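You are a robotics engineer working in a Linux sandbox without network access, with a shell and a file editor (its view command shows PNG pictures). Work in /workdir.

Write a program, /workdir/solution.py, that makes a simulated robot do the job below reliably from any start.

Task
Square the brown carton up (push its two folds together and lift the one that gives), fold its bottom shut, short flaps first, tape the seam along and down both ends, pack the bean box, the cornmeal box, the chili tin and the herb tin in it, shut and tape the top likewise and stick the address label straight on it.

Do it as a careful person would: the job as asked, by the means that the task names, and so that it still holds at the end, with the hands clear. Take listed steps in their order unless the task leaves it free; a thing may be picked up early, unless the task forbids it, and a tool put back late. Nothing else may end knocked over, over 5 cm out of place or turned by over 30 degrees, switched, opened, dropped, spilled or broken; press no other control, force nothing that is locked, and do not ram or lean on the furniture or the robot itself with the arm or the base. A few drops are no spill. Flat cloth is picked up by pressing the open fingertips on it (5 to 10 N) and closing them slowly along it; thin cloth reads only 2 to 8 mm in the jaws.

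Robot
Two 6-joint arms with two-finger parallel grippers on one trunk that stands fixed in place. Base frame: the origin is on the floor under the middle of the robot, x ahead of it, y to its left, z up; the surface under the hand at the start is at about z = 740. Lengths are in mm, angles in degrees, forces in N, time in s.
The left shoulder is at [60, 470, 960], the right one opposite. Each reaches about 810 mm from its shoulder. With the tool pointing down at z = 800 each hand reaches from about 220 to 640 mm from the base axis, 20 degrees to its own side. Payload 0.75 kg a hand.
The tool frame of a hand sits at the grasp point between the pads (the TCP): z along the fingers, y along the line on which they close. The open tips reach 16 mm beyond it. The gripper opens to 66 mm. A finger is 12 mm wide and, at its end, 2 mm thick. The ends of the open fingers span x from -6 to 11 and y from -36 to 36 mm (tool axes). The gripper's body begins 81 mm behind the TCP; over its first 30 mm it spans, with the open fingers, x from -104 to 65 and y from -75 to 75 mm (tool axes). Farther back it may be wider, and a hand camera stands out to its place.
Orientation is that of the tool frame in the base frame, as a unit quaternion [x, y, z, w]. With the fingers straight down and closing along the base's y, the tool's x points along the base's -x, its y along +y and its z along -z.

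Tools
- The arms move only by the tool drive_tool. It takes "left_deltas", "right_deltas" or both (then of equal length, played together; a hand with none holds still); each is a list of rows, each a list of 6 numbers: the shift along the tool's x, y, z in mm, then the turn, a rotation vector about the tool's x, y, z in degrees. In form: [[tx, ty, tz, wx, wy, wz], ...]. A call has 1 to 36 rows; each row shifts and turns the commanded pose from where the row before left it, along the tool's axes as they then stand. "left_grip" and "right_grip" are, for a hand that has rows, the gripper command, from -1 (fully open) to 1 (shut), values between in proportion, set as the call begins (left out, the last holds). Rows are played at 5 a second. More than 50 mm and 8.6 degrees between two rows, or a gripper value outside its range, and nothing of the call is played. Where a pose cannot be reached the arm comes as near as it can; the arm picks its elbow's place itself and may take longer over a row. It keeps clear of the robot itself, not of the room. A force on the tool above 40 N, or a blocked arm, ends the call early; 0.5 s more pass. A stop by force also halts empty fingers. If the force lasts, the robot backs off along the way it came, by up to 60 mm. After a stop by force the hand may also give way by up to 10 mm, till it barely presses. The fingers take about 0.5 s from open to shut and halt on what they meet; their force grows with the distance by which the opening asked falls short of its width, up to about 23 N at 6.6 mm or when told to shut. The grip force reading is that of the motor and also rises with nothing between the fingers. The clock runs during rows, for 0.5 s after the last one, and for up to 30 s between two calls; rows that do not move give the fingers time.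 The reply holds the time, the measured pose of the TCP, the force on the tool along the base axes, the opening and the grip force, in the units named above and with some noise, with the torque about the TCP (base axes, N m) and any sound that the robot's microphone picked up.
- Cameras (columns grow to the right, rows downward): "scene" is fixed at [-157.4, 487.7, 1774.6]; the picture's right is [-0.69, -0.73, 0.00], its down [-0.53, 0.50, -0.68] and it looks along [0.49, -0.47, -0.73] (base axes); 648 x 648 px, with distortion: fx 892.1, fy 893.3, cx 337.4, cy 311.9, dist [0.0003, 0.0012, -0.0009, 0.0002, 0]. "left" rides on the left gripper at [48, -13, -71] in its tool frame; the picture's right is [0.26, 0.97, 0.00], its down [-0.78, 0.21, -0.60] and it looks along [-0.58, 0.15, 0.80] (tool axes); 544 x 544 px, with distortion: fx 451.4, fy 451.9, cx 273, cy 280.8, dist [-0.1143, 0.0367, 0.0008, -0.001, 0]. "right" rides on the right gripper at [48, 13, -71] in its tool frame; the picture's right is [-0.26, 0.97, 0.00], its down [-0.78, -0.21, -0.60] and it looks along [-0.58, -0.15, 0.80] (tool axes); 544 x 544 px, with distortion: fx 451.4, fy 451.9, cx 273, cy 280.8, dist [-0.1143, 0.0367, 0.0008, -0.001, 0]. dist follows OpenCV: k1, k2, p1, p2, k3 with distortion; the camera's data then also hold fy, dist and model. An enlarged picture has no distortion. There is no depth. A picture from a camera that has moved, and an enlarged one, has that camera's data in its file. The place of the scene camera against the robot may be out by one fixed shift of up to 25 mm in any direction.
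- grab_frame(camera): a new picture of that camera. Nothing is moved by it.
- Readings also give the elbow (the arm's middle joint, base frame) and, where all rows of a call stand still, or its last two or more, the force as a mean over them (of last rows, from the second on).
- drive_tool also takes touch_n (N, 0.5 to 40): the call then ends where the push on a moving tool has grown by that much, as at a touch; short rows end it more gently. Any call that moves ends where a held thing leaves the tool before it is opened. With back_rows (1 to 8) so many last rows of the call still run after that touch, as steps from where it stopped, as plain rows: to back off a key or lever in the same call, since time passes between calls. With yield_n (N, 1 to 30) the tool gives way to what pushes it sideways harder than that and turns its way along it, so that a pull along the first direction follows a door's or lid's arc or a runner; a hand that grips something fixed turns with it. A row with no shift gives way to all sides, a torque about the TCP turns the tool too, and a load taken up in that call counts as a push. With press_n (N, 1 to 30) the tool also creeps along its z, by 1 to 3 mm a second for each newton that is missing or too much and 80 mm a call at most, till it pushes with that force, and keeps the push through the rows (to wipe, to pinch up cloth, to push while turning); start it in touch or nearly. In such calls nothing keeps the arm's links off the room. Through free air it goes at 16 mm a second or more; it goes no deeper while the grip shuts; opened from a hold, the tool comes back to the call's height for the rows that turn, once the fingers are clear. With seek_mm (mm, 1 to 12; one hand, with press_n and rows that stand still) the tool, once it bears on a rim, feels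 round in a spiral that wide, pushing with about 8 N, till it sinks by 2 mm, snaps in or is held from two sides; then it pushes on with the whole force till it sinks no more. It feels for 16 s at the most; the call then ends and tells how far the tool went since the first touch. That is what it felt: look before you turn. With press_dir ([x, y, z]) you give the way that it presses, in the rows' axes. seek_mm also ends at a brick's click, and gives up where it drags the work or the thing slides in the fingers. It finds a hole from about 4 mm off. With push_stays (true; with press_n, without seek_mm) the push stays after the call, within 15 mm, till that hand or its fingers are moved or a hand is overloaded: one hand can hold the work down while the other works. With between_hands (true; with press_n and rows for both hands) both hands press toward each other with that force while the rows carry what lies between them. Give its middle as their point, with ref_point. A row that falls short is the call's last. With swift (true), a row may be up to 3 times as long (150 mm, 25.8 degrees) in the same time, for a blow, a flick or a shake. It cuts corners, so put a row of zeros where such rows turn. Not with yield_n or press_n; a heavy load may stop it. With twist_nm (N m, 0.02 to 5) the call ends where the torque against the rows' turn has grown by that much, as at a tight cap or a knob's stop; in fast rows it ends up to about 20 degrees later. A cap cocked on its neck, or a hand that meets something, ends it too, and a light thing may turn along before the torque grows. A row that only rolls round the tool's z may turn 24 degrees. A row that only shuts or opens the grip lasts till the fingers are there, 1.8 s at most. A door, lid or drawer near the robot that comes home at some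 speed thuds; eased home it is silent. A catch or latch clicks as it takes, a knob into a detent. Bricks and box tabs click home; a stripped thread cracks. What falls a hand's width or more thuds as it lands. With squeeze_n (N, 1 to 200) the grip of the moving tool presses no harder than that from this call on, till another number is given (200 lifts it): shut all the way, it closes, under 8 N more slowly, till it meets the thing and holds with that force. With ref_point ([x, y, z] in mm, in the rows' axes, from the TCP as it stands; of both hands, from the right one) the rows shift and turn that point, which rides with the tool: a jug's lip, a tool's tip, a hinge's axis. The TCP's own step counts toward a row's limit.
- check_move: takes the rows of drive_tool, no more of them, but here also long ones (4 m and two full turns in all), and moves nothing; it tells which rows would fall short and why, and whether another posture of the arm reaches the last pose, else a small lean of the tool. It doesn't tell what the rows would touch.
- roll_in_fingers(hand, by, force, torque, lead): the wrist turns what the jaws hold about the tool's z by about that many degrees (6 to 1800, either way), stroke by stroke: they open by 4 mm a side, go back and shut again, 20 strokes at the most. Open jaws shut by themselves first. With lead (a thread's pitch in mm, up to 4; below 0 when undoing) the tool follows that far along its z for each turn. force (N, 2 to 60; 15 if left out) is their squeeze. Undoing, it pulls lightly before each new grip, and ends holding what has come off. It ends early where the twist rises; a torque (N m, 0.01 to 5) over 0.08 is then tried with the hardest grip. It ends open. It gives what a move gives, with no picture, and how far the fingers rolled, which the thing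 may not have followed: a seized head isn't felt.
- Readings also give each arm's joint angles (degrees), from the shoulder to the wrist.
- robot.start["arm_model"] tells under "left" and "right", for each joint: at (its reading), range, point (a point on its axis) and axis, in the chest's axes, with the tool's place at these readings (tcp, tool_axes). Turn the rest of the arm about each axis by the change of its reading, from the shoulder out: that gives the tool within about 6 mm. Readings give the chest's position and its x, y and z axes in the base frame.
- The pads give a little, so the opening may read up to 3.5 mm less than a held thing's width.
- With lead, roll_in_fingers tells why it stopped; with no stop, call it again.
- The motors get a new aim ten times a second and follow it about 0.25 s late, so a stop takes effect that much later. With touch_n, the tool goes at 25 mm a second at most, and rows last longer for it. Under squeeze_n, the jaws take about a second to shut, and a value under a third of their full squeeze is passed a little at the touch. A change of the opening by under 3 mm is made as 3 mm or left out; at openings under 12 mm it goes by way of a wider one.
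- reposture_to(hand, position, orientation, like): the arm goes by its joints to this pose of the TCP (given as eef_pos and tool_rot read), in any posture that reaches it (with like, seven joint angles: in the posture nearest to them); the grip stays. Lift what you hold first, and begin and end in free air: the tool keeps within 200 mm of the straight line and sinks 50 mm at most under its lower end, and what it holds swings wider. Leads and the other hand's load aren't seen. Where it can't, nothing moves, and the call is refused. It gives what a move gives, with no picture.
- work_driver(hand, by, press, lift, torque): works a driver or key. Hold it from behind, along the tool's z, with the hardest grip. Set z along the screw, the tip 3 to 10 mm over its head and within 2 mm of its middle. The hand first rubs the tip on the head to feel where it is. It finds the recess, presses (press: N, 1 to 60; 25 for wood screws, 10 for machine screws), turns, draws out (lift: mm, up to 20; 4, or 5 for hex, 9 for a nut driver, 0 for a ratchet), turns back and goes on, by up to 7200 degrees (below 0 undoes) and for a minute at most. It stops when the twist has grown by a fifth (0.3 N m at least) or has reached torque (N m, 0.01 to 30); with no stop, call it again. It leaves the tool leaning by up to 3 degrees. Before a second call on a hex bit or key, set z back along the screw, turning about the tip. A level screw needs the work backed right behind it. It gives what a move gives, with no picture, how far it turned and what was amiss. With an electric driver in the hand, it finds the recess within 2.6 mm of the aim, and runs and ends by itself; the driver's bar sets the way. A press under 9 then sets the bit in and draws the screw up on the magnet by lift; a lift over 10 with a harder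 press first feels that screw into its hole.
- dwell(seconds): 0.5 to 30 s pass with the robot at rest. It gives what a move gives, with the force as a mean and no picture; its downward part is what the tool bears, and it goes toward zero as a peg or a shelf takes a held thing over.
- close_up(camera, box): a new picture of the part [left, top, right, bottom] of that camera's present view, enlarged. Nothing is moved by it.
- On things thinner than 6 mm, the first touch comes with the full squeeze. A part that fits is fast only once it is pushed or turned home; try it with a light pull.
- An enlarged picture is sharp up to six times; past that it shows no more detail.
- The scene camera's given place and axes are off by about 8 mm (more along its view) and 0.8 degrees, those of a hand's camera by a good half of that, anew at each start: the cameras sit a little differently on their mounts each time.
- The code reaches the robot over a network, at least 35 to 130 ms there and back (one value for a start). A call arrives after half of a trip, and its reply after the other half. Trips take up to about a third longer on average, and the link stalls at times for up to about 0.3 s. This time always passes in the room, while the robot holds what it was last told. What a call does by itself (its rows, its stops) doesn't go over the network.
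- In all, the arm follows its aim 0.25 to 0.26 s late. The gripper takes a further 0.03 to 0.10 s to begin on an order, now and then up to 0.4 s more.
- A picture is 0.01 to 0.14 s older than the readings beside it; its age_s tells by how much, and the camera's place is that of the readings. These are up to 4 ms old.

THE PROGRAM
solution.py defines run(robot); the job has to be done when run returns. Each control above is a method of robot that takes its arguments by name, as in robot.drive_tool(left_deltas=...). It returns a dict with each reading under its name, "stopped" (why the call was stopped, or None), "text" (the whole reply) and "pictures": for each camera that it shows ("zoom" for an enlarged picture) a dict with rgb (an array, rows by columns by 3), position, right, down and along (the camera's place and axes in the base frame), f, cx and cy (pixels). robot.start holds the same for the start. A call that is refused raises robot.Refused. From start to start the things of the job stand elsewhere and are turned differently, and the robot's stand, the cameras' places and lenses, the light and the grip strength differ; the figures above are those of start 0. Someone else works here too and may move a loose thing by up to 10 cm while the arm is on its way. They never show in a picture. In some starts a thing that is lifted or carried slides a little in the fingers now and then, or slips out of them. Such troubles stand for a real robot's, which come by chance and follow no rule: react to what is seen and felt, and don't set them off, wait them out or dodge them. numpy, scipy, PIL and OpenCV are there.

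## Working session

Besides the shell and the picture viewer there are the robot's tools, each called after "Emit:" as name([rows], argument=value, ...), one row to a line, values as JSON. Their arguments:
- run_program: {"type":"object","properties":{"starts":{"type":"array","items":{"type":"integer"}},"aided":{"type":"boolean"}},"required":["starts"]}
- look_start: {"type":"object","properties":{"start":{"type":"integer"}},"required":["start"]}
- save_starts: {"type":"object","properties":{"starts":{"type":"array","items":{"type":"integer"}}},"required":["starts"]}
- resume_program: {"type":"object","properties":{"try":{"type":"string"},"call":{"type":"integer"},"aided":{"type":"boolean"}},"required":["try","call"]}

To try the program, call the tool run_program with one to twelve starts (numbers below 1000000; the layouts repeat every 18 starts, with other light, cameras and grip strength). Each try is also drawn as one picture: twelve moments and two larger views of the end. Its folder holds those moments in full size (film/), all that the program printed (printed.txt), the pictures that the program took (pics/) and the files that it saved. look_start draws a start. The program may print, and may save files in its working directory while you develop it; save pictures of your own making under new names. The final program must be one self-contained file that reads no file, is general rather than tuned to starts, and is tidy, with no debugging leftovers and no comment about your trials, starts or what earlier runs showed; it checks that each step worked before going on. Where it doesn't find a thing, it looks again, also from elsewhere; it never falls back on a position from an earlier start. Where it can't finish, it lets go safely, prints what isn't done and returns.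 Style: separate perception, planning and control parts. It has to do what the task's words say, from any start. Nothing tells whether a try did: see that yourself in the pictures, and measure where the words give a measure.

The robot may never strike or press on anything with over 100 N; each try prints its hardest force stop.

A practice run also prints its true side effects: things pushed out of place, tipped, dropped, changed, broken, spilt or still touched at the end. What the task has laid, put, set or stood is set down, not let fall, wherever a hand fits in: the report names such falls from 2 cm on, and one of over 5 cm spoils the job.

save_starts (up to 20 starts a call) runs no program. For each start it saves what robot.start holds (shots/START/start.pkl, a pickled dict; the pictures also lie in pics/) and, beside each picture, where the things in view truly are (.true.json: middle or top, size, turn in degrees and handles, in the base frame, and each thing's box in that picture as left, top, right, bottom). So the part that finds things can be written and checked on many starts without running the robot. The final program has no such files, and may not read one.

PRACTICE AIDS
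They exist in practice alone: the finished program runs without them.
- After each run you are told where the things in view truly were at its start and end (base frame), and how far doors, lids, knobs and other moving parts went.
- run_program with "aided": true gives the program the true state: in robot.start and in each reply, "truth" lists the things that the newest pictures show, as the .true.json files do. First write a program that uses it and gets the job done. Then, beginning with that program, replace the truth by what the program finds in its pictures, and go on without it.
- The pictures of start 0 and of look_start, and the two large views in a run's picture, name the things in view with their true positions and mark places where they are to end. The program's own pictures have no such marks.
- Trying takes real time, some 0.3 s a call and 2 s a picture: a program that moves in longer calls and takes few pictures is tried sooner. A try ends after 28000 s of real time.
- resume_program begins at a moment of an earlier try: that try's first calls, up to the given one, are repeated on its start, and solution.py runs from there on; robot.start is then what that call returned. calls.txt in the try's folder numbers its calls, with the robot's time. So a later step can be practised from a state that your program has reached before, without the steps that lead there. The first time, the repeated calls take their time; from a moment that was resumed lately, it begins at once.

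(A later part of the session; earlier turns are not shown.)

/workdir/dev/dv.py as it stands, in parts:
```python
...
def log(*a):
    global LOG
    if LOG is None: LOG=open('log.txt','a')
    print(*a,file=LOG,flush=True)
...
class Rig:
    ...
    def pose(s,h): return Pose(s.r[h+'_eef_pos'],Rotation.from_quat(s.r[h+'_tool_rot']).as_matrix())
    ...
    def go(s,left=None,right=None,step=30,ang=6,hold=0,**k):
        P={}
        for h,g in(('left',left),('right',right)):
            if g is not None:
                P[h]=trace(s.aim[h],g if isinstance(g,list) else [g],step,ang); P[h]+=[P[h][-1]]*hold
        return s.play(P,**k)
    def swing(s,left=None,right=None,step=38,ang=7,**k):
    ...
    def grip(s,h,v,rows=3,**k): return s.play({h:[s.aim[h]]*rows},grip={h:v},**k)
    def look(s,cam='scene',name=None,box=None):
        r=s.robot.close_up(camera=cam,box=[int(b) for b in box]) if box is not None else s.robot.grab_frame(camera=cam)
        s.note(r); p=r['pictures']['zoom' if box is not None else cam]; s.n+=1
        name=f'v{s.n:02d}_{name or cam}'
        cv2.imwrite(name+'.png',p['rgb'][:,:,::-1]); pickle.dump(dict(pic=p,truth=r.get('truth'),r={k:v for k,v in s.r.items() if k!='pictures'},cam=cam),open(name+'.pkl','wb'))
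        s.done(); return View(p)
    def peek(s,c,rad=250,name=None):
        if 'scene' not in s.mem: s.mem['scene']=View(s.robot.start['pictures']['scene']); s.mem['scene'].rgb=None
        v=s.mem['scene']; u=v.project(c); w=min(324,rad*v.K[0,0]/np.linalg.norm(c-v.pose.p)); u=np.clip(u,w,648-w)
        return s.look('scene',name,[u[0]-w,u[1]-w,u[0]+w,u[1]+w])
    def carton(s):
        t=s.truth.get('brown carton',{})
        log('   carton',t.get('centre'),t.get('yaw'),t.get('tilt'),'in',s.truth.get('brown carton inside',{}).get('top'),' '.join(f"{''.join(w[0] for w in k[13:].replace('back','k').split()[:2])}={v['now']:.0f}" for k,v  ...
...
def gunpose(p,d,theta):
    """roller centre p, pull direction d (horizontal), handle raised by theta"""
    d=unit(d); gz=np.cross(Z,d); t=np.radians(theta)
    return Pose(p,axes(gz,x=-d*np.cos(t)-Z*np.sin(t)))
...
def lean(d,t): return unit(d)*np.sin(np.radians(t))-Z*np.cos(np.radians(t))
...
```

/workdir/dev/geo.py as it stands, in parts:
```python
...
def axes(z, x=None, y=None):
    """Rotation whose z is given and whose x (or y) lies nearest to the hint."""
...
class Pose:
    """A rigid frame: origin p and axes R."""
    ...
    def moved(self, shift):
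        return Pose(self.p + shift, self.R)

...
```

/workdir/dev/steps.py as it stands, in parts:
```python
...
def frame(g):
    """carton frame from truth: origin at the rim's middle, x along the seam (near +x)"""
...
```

View /workdir/pics/a.jpg

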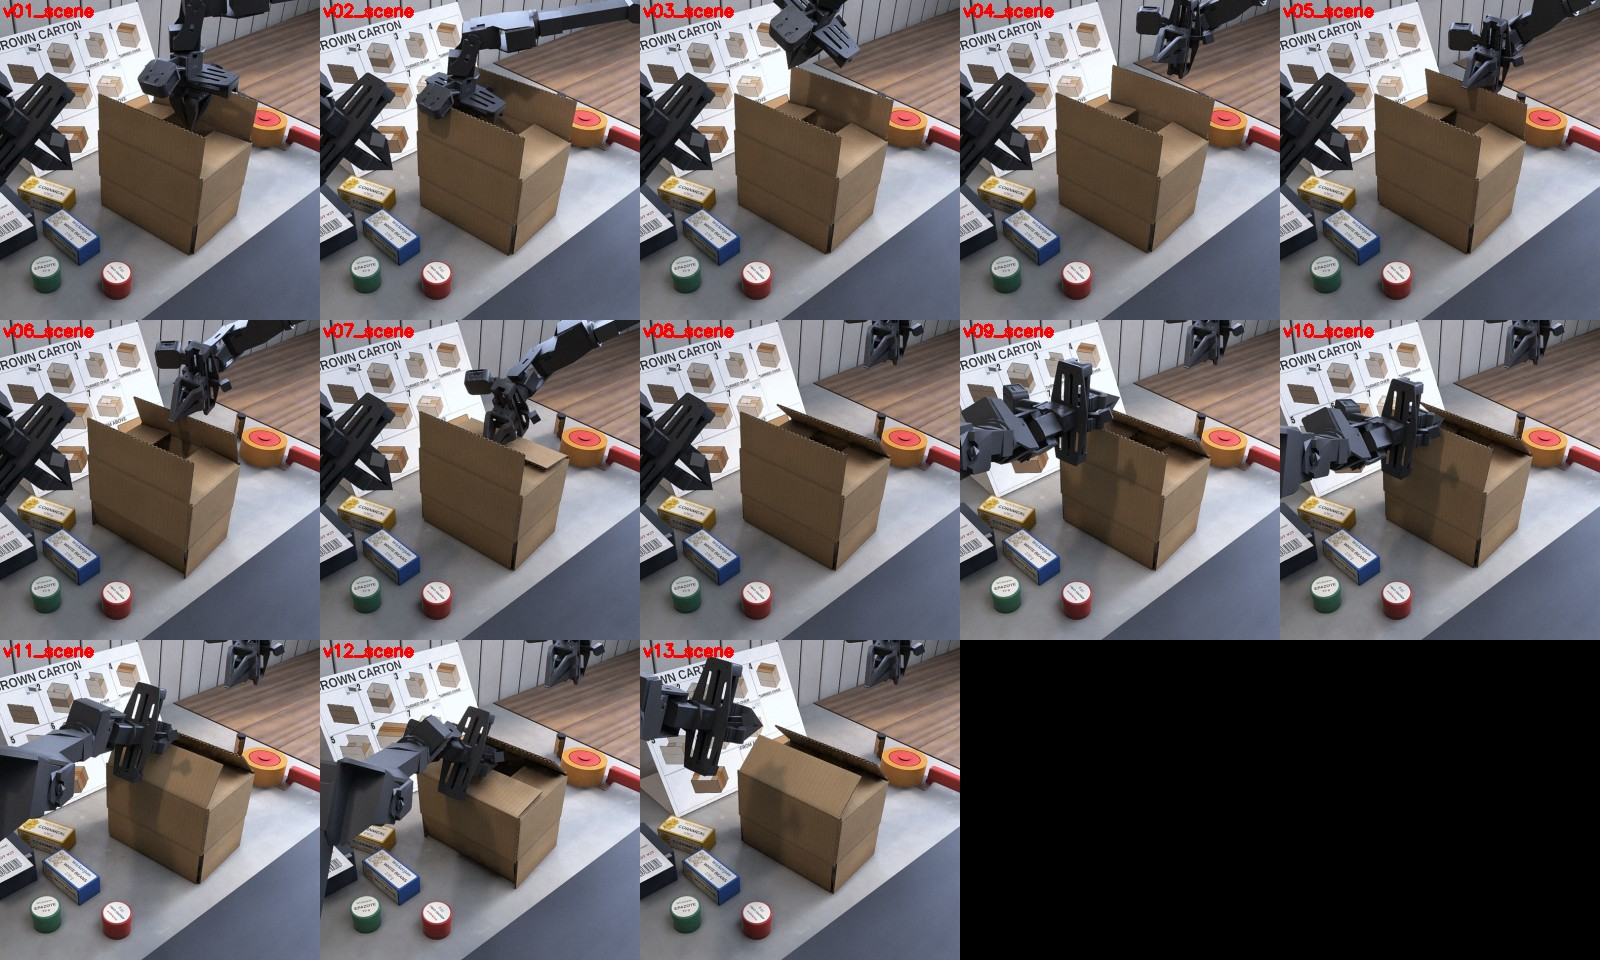

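```bash
cd /workdir
cat >> dev/steps.py <<'E'
def straddle(C,x,dz,az=-30,t=45,y=0):
    f=C.R@rot(Z,az)@X; R=axes(lean(f,t),x=-f); return Pose(C@vec(x,y,2+dz)-R@vec(8,0,16),R)
def gun_truth(g):
    t=g.truth['red tape gun']; log('   gun',t['centre'],t['yaw'],t['tilt'],t.get('handles'))
E
cat > dev/exp.py <<'E'
from steps import *
def run(robot):
    g=Rig(robot,('042_start11',143)); c=vec(390,-110,880)
    def ang(r=300):
        g.peek(c,r); g.carton()
    ang(); C=frame(g); log(C.p,C.yaw)
    g.swing(left=straddle(C,-65,90),grip={'left':-1}); g.look('left')
    g.go(left=straddle(C,-65,45),step=10,hold=1); ang(180)
    g.go(left=straddle(C,-65,15),step=8,hold=1); ang(180)
    g.go(left=straddle(C,-65,-8),step=8,hold=2); ang(180); C=frame(g); g.mem['C']=C
    T=Pose((351.4,-518.7,760),axes((.14,.01,-.99),x=(-.99,-.05,-.14)))
    g.swing(right=T.moved(Z*170),grip={'right':-1}); g.look('right')
    g.go(right=T,step=20,hold=1); g.grip('right',1,6); g.go(right=T.moved(Z*200),hold=1)
    H=Pose((-187.7,33.3,-12.6),axes((.327,.02,-.945),x=(-.94,.05,-.33))); g.mem['H']=H
    d=-C.R[:,0]
    g.swing(right=gunpose(C@vec(135,-150,60),d,95)@H)
    g.go(right=gunpose(C@vec(140,0,20),d,95)@H,hold=2); ang(); gun_truth(g); g.look('right'); g.look('left')
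    log(g.pose('right')@H.inv()@vec(-141.5,50.5,0),g.pose('right')@H.inv()@vec(-230,32.6,0))
E

```

```text
(no output)
```

Emit:
resume_program(try="042_start11", call=143, aided=true)

```text
start 11: the program crashed; ended at 370 s after 14 calls; force stops 0; side effects: parcel back bottom is still touched; parcel front bottom is still touched; parcel gun is still touched; picture: runs/043_start11/film.png
truly, at the start (base frame, mm): brown carton middle [372.0, -107.0, 742.0], turned -90.0 degrees; bean box middle [430.0, 91.0, 760.0], turned -176.0 degrees; brown carton inside top [327.0, -107.0, 818.0], turned -90.0 degrees; cornmeal box middle [554.0, 62.0, 760.0], turned -156.0 degrees; chili tin middle [297.0, 93.0, 760.0], turned 0.0 degrees; herb tin middle [383.0, 175.0, 760.0], turned -113.0 degrees; address label middle [502.0, 193.0, 815.0], turned -90.0 degrees; label feeder middle [528.0, 193.0, 777.0], turned -90.0 degrees; brown carton left bottom flap middle [287.0, -72.0, 748.0], turned to 0.0 degrees (shut 90.0, open 0.0); brown carton left wall middle [372.0, -72.0, 748.0], turned to 2.0 degrees (shut 90.0, open 0.0); brown carton front bottom flap middle [283.0, -107.0, 742.0], turned to 0.0 degrees (shut 90.0, open 0.0); brown carton back wall middle [372.0, -257.0, 751.0], turned to 178.0 degrees (shut 90.0, open 0.0); brown carton back bottom flap middle [283.0, -257.0, 751.0], turned to 0.0 degrees (shut 90.0, open 0.0); brown carton left top flap middle [457.0, -72.0, 748.0], turned to 0.0 degrees (shut 90.0, open 0.0); brown carton front top flap middle [461.0, -107.0, 742.0], turned to 0.0 degrees (shut 90.0, open 0.0); wooden tray middle [347.0, 440.0, 752.0], turned -90.0 degrees
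truly, at the end (base frame, mm): brown carton middle [375.0, -34.0, 866.0], turned -171.0 degrees; bean box middle [430.0, 91.0, 760.0], turned -176.0 degrees; brown carton inside top [387.0, -110.0, 911.0], turned -171.0 degrees; cornmeal box middle [554.0, 62.0, 760.0], turned -156.0 degrees; chili tin middle [297.0, 93.0, 760.0], turned 0.0 degrees; address label middle [502.0, 193.0, 815.0], turned -90.0 degrees; brown carton right bottom flap middle [314.0, -121.0, 913.0], turned to 89.3 degrees (shut 90.0, open 0.0); red tape gun middle [391.0, -494.0, 945.0], turned 6.0 degrees; brown carton back bottom flap middle [393.0, -149.0, 924.0], turned to 80.0 degrees (shut 90.0, open 0.0); brown carton front bottom flap middle [381.0, -72.0, 921.0], turned to 83.6 degrees (shut 90.0, open 0.0); brown carton right wall middle [277.0, -128.0, 866.0], turned to 89.9 degrees (shut 90.0, open 0.0); brown carton back wall middle [399.0, -186.0, 866.0], turned to 90.1 degrees (shut 90.0, open 0.0); brown carton left bottom flap middle [460.0, -99.0, 913.0], turned to 89.3 degrees (shut 90.0, open 0.0); brown carton right top flap middle [276.0, -128.0, 781.0], turned to -0.9 degrees (shut 90.0, open 0.0); brown carton back top flap middle [399.0, -187.0, 778.0], turned to -1.1 degrees (shut 90.0, open 0.0); brown carton front top flap middle [376.0, -40.0, 777.0], turned to 8.2 degrees (shut 90.0, open 0.0)
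truly, parts that move: brown carton left bottom flap turns from 90 (shut) to 0 (open) degrees: 0 at the start, 0 to 138.4 on the way, 89.3 at the end; brown carton left wall turns from 90 (shut) to 0 (open) degrees: 2 at the start, 2 to 89.9 on the way, 89.9 at the end; brown carton front bottom flap turns from 90 (shut) to 0 (open) degrees: 0 at the start, -0.1 to 85.1 on the way, 83.6 at the end; brown carton back wall turns from 90 (shut) to 0 (open) degrees: 178 at the start, 90.1 to 178 on the way, 90.1 at the end; brown carton back bottom flap turns from 90 (shut) to 0 (open) degrees: 0 at the start, -0.7 to 81.7 on the way, 80 at the end; brown carton left top flap turns from 90 (shut) to 0 (open) degrees: 0 at the start, 0 to 1.5 on the way, 1.4 at the end; brown carton front top flap turns from 90 (shut) to 0 (open) degrees: 0 at the start, 0 to 13.3 on the way, 8.2 at the end; brown carton right bottom flap turns from 90 (shut) to 0 (open) degrees: 95.1 at the start, 83.1 to 95.1 on the way, 89.3 at the end
Traceback (most recent call last):
  File "solution.py", line 6, in run
    exp.run(robot)
    ~~~~~~~^^^^^^^
  File "/workdir/dev/exp.py", line 16, in run
    g.swing(right=gunpose(C@vec(135,-150,60),d,95)@H)
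    ~~~~~~~^^^^^^^^^^^^^^^^^^^^^^^^^^^^^^^^^^^^^^^^^^
  File "/workdir/dev/dv.py", line 103, in swing
    if not S: log('UNREACHABLE swing',h,t.p,ik(h,t)); raise RuntimeError('unreachable')
                                                      ^^^^^^^^^^^^^^^^^^^^^^^^^^^^^^^^^
RuntimeError: unreachable
```

```bash
cd /workdir; N=80 W=150 ./last 3 500
```

```text
/workdir/runs/043_start11
   carton [376.0, -37.0, 866.0] -171.0 90 in [388.0, -113.0, 911.0] kb=45 kw=90 fb=48 ft=6 lb=87 lt=1 lw=90 rb=87 rw=90
[ 387.5 -113.   916.5] 9.0
#145 l [ 317. -123. 1021.] e [-1.3 -2.2 -4.6] [ 1. -0. -0.] F [-2.  8. -2.] M [-0.02, -0.01, -0.05] op 66.1 q [ 77  47  33 -38  73  58]
#147 l [ 318. -124.  975.] e [-0.  -2.9 -5.1] [ 1. -1. -0.] F [ 1. -9.  4.] M [0.04, 0.04, 0.0] op 66.1 q [ 77  46  44 -40  66  64]
   carton [376.0, -37.0, 866.0] -171.0 90 in [388.0, -113.0, 911.0] kb=51 kw=90 fb=50 ft=6 lb=87 lt=1 lw=90 rb=87 rt=-1 rw=90
#149 l [ 318. -124.  957.] e [ 0.3 -3.3  6.8] [-0. -1. -0.] F [-0. -2.  7.] M [0.01, 0.03, 0.03] op 65.8 q [ 77  46  49 -43  62  69]
   carton [376.0, -36.0, 866.0] -171.0 90 in [387.0, -111.0, 911.0] kb=64 kw=90 fb=67 ft=7 lb=88 lt=1 lw=90 rb=88 rt=-1 rw=90
#151 l [ 319. -127.  943.] e [ 0.6 -5.9 15.4] [-1. -2. -1.] F [-1. -2. 10.] M [0.03, 0.03, 0.03] op 65.8 q [ 77  46  51 -44  59  71]
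   carton [375.0, -35.0, 866.0] -171.0 90 in [387.0, -110.0, 911.0] kb=78 kt=-1 kw=90 fb=82 ft=8 lb=89 lt=1 lw=90 rb=89 rt=-1 rw=90
#153 r [ 347. -514.  922.] e [-4.1  4.8 -7.9] [ 1.  1. -0.] F [ 4. -1. -0.] M [0.01, 0.04, 0.01] op 65.8 q [-10 -10 129   4  54 -15]
#155 r [ 346. -513.  758.] e [-4.9  6.1 -2.1] [ 1.  1. -1.] F [-9. -1. 31.] M [-1.08, 0.46, -0.3] op 65.8 q [-10  16 139  10  17 -22]
#156 r [ 348. -525.  758.] e [-3.3 -6.6 -2.1] [ 1. -1. -2.] F [ -7. -11.  27.] M [-0.4, 0.52, 0.11] op 20.3 q [-13  16 139  11  16 -24]
#157 r [ 345. -515.  945.] e [ -6.4   3.4 -14.9] [ 1.  2. -0.] F [ 0. -0. -7.] M [-0.09, 0.24, 0.02] op 19.9 q [-11 -12 126   3  60 -15]
UNREACHABLE swing right [ 590.8 -217.3 1160.6] []
    ~~~~~~~^^^^^^^^^^^^^^^^^^^^^^^^^^^^^^^^^^^^^^^^^^
  File "/workdir/dev/dv.py", line 103, in swing
    if not S: log('UNREACHABLE swing',h,t.p,ik(h,t)); raise RuntimeError('unreachable')
                                                      ^^^^^^^^^^^^^^^^^^^^^^^^^^^^^^^^^
RuntimeError: unreachable
```

View /workdir/pics/a.jpg

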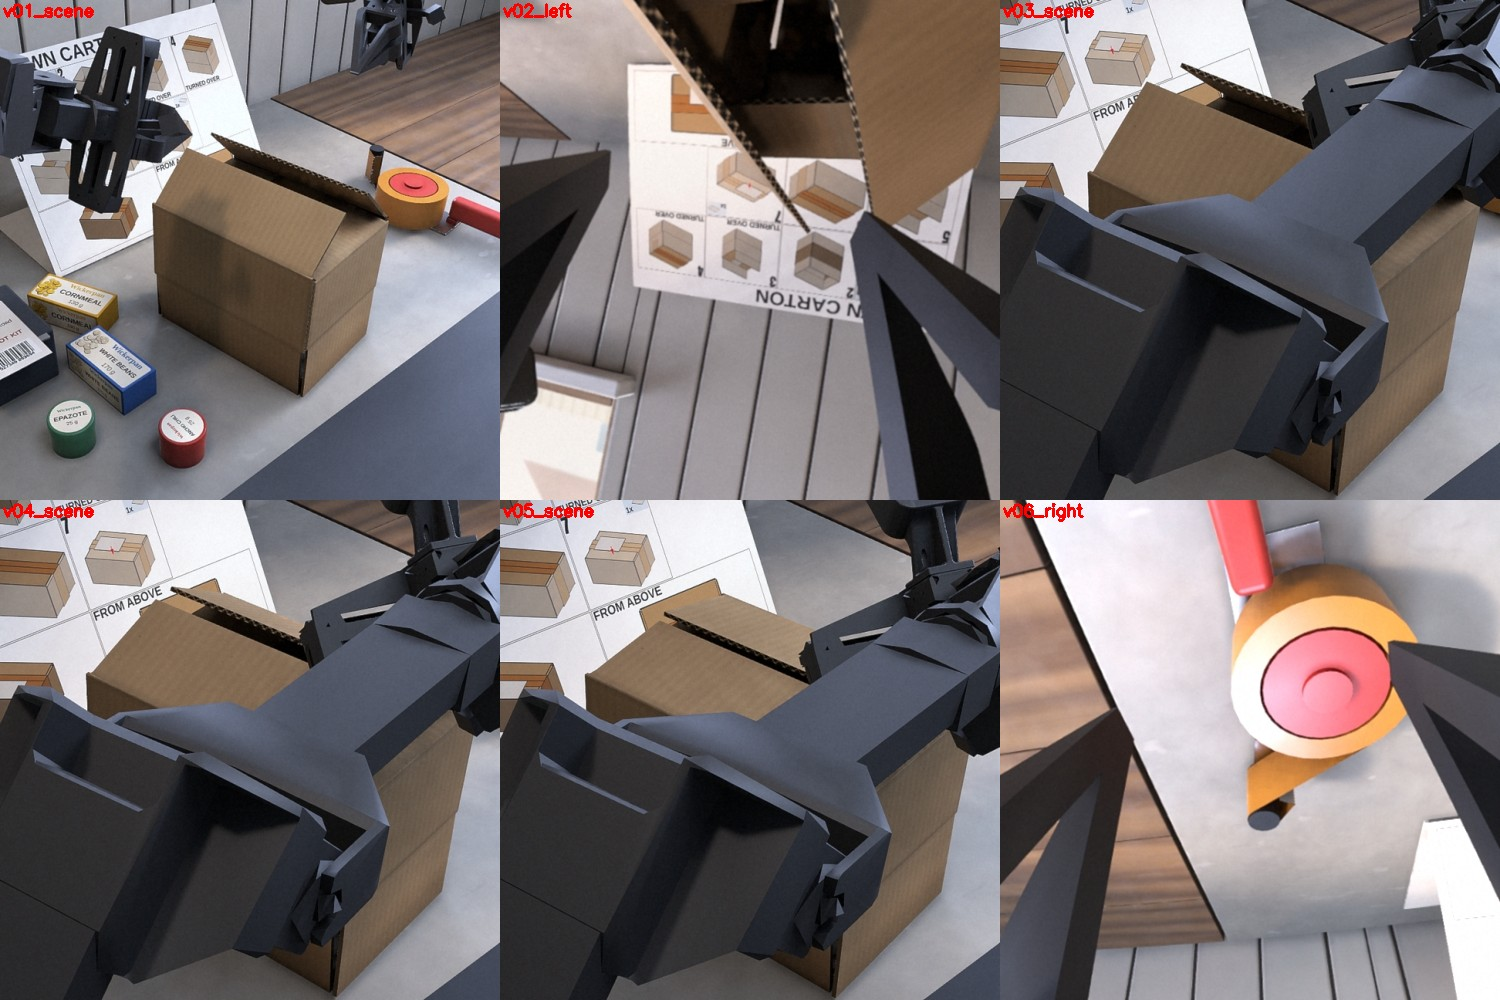

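```bash
cd /workdir; cat > dev/exp.py <<'E'
from steps import *
def run(robot):
    g=Rig(robot,('043_start11',157)); c=vec(390,-110,880)
    def ang(r=300):
        g.peek(c,r); g.carton()
    C=g.mem['C']
    g.go(left=straddle(C,-65,-26,y=6),step=8,hold=2); ang()
    H=Pose((-187.7,33.3,-12.6),axes((.327,.02,-.945),x=(-.94,.05,-.33))); g.mem['H']=H
    d=-C.R[:,0]
    g.swing(right=gunpose(vec(470,-330,900),d,85)@H)
    g.go(right=[gunpose(C@vec(150,-130,-30),d,90)@H,gunpose(C@vec(150,0,-45),d,95)@H],hold=2); ang(); gun_truth(g); g.look('right'); g.look('left')
    log(g.pose('right')@H.inv()@vec(-141.5,50.5,0),g.pose('right')@H.inv()@vec(-230,32.6,0))
E

```

```text
(no output)
```

Emit:
resume_program(try="043_start11", call=157, aided=true)

```text
start 11: the program crashed; ended at 376 s after 3 calls; force stops 0; side effects: parcel back bottom is still touched; parcel front bottom is still touched; parcel gun is still touched; picture: runs/044_start11/film.png
truly, at the start (base frame, mm): brown carton middle [372.0, -107.0, 742.0], turned -90.0 degrees; bean box middle [430.0, 91.0, 760.0], turned -176.0 degrees; brown carton inside top [327.0, -107.0, 818.0], turned -90.0 degrees; cornmeal box middle [554.0, 62.0, 760.0], turned -156.0 degrees; chili tin middle [297.0, 93.0, 760.0], turned 0.0 degrees; herb tin middle [383.0, 175.0, 760.0], turned -113.0 degrees; address label middle [502.0, 193.0, 815.0], turned -90.0 degrees; label feeder middle [528.0, 193.0, 777.0], turned -90.0 degrees; brown carton left bottom flap middle [287.0, -72.0, 748.0], turned to 0.0 degrees (shut 90.0, open 0.0); brown carton left wall middle [372.0, -72.0, 748.0], turned to 2.0 degrees (shut 90.0, open 0.0); brown carton front bottom flap middle [283.0, -107.0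, 742.0], turned to 0.0 degrees (shut 90.0, open 0.0); brown carton back wall middle [372.0, -257.0, 751.0], turned to 178.0 degrees (shut 90.0, open 0.0); brown carton back bottom flap middle [283.0, -257.0, 751.0], turned to 0.0 degrees (shut 90.0, open 0.0); brown carton left top flap middle [457.0, -72.0, 748.0], turned to 0.0 degrees (shut 90.0, open 0.0); brown carton front top flap middle [461.0, -107.0, 742.0], turned to 0.0 degrees (shut 90.0, open 0.0); wooden tray middle [347.0, 440.0, 752.0], turned -90.0 degrees
truly, at the end (base frame, mm): brown carton middle [375.0, -33.0, 866.0], turned -171.0 degrees; brown carton inside top [387.0, -108.0, 911.0], turned -171.0 degrees; cornmeal box middle [554.0, 62.0, 760.0], turned -156.0 degrees; chili tin middle [297.0, 93.0, 760.0], turned 0.0 degrees; address label middle [502.0, 193.0, 815.0], turned -90.0 degrees; brown carton right bottom flap middle [314.0, -120.0, 913.0], turned to 90.0 degrees (shut 90.0, open 0.0); red tape gun middle [503.0, -323.0, 1023.0], turned 11.0 degrees; brown carton front bottom flap middle [381.0, -70.0, 916.0], turned to 90.3 degrees (shut 90.0, open 0.0); brown carton back bottom flap middle [393.0, -147.0, 918.0], turned to 88.6 degrees (shut 90.0, open 0.0); brown carton right wall middle [276.0, -126.0, 866.0], turned to 89.8 degrees (shut 90.0, open 0.0); brown carton back wall middle [399.0, -185.0, 866.0], turned to 90.2 degrees (shut 90.0, open 0.0); brown carton left bottom flap middle [460.0, -97.0, 913.0], turned to 90.0 degrees (shut 90.0, open 0.0); brown carton right top flap middle [276.0, -126.0, 781.0], turned to -0.9 degrees (shut 90.0, open 0.0); brown carton front top flap middle [376.0, -39.0, 777.0], turned to 9.3 degrees (shut 90.0, open 0.0); brown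 carton left wall middle [497.0, -91.0, 866.0], turned to 89.8 degrees (shut 90.0, open 0.0); brown carton left top flap middle [497.0, -92.0, 781.0], turned to 1.4 degrees (shut 90.0, open 0.0)
truly, parts that move: brown carton left bottom flap turns from 90 (shut) to 0 (open) degrees: 0 at the start, 0 to 90 on the way, 90 at the end; brown carton left wall turns from 90 (shut) to 0 (open) degrees: 2 at the start, 2 to 89.9 on the way, 89.8 at the end; brown carton front bottom flap turns from 90 (shut) to 0 (open) degrees: 0 at the start, 0 to 90.3 on the way, 90.3 at the end; brown carton back wall turns from 90 (shut) to 0 (open) degrees: 178 at the start, 90.1 to 178 on the way, 90.2 at the end; brown carton back bottom flap turns from 90 (shut) to 0 (open) degrees: 0 at the start, 0 to 88.6 on the way, 88.6 at the end; brown carton left top flap turns from 90 (shut) to 0 (open) degrees: 0 at the start, 0 to 1.4 on the way, 1.4 at the end; brown carton front top flap turns from 90 (shut) to 0 (open) degrees: 0 at the start, 0 to 9.3 on the way, 9.3 at the end; brown carton right bottom flap turns from 90 (shut) to 0 (open) degrees: 86.8 at the start, 86.8 to 90 on the way, 90 at the end
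Traceback (most recent call last):
  File "solution.py", line 6, in run
    exp.run(robot)
    ~~~~~~~^^^^^^^
  File "/workdir/dev/exp.py", line 11, in run
    g.go(right=[gunpose(C@vec(150,-130,-30),d,90)@H,gunpose(C@vec(150,0,-45),d,95)@H],hold=2); ang(); gun_truth(g); g.look('right'); g.look('left')
    ~~~~^^^^^^^^^^^^^^^^^^^^^^^^^^^^^^^^^^^^^^^^^^^^^^^^^^^^^^^^^^^^^^^^^^^^^^^^^^^^^^^^^^^^^
  File "/workdir/dev/dv.py", line 95, in go
    return s.play(P,**k)
           ~~~~~~^^^^^^^
  File "/workdir/dev/dv.py", line 62, in play
    log('UNREACHABLE',h,i,n,g.p,q,ik(h,g)); raise RuntimeError('unreachable')
                                            ^^^^^^^^^^^^^^^^^^^^^^^^^^^^^^^^^
RuntimeError: unreachable
```

```bash
cd /workdir; N=80 W=150 ./last 2 600
```

```text
/workdir/runs/044_start11
#158 l [ 318. -121.  935.] e [ 1.3 -7.9 25.7] [-2. -2. -1.] F [ 1. -5. 12.] M [0.04, -0.06, -0.04] op 66.1 q [ 77  44  57 -46  56  75]
   carton [375.0, -33.0, 866.0] -171.0 90 in [387.0, -108.0, 911.0] kb=88 kt=-1 kw=90 fb=90 ft=9 lb=90 rb=90 rt=-1 rw=90
#160 r [ 484. -317. 1074.] e [ -0.5  -2.3 -16.1] [-0.  2. -0.] F [-6.  0. -5.] M [-0.06, 0.06, 0.0] op 19.9 q [-4 19 86 69 94 69]
UNREACHABLE right 9 13 [ 583.   -93.  1059.3] [ 16.5  55.   26.2  69.9  85.7 106.5] []
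           ~~~~~~^^^^^^^
  File "/workdir/dev/dv.py", line 62, in play
    log('UNREACHABLE',h,i,n,g.p,q,ik(h,g)); raise RuntimeError('unreachable')
                                            ^^^^^^^^^^^^^^^^^^^^^^^^^^^^^^^^^
RuntimeError: unreachable
```

View /workdir/pics/a.jpg

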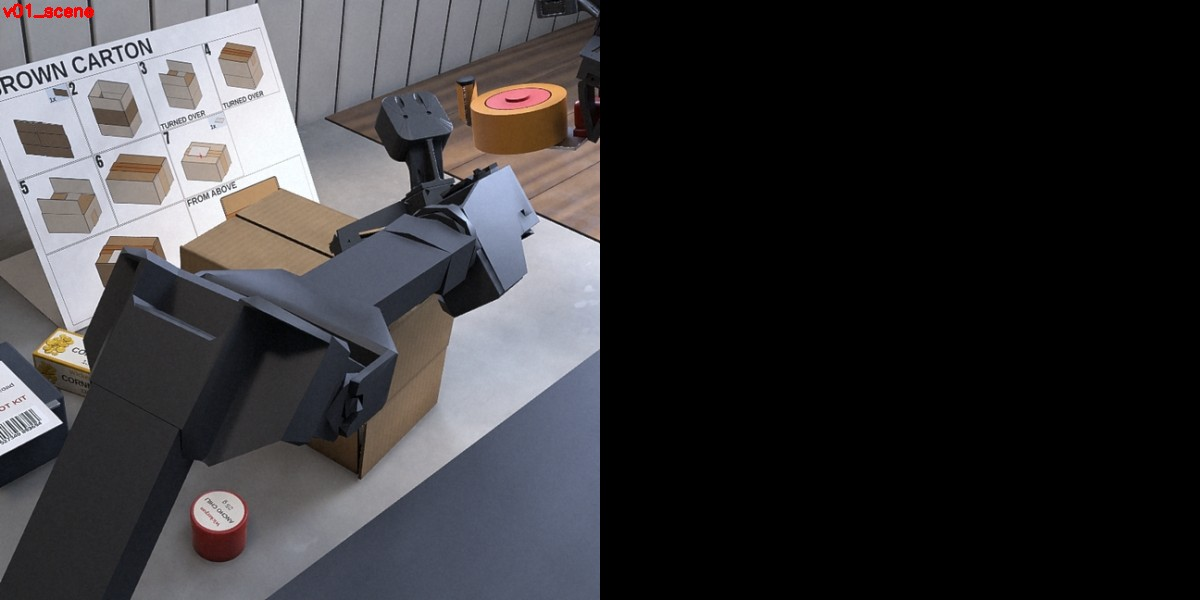

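```bash
cd /workdir && ls && ls dev && ls runs | tail -5
```

```text
dev
last
pics
py
runs
shots
solution.py
start0
__pycache__
dv.py
exp.py
fitk.py
geo.py
kin.py
lay.py
mont.py
steps.py
x0.py
040_start11
041_start11
042_start11
043_start11
044_start11
```

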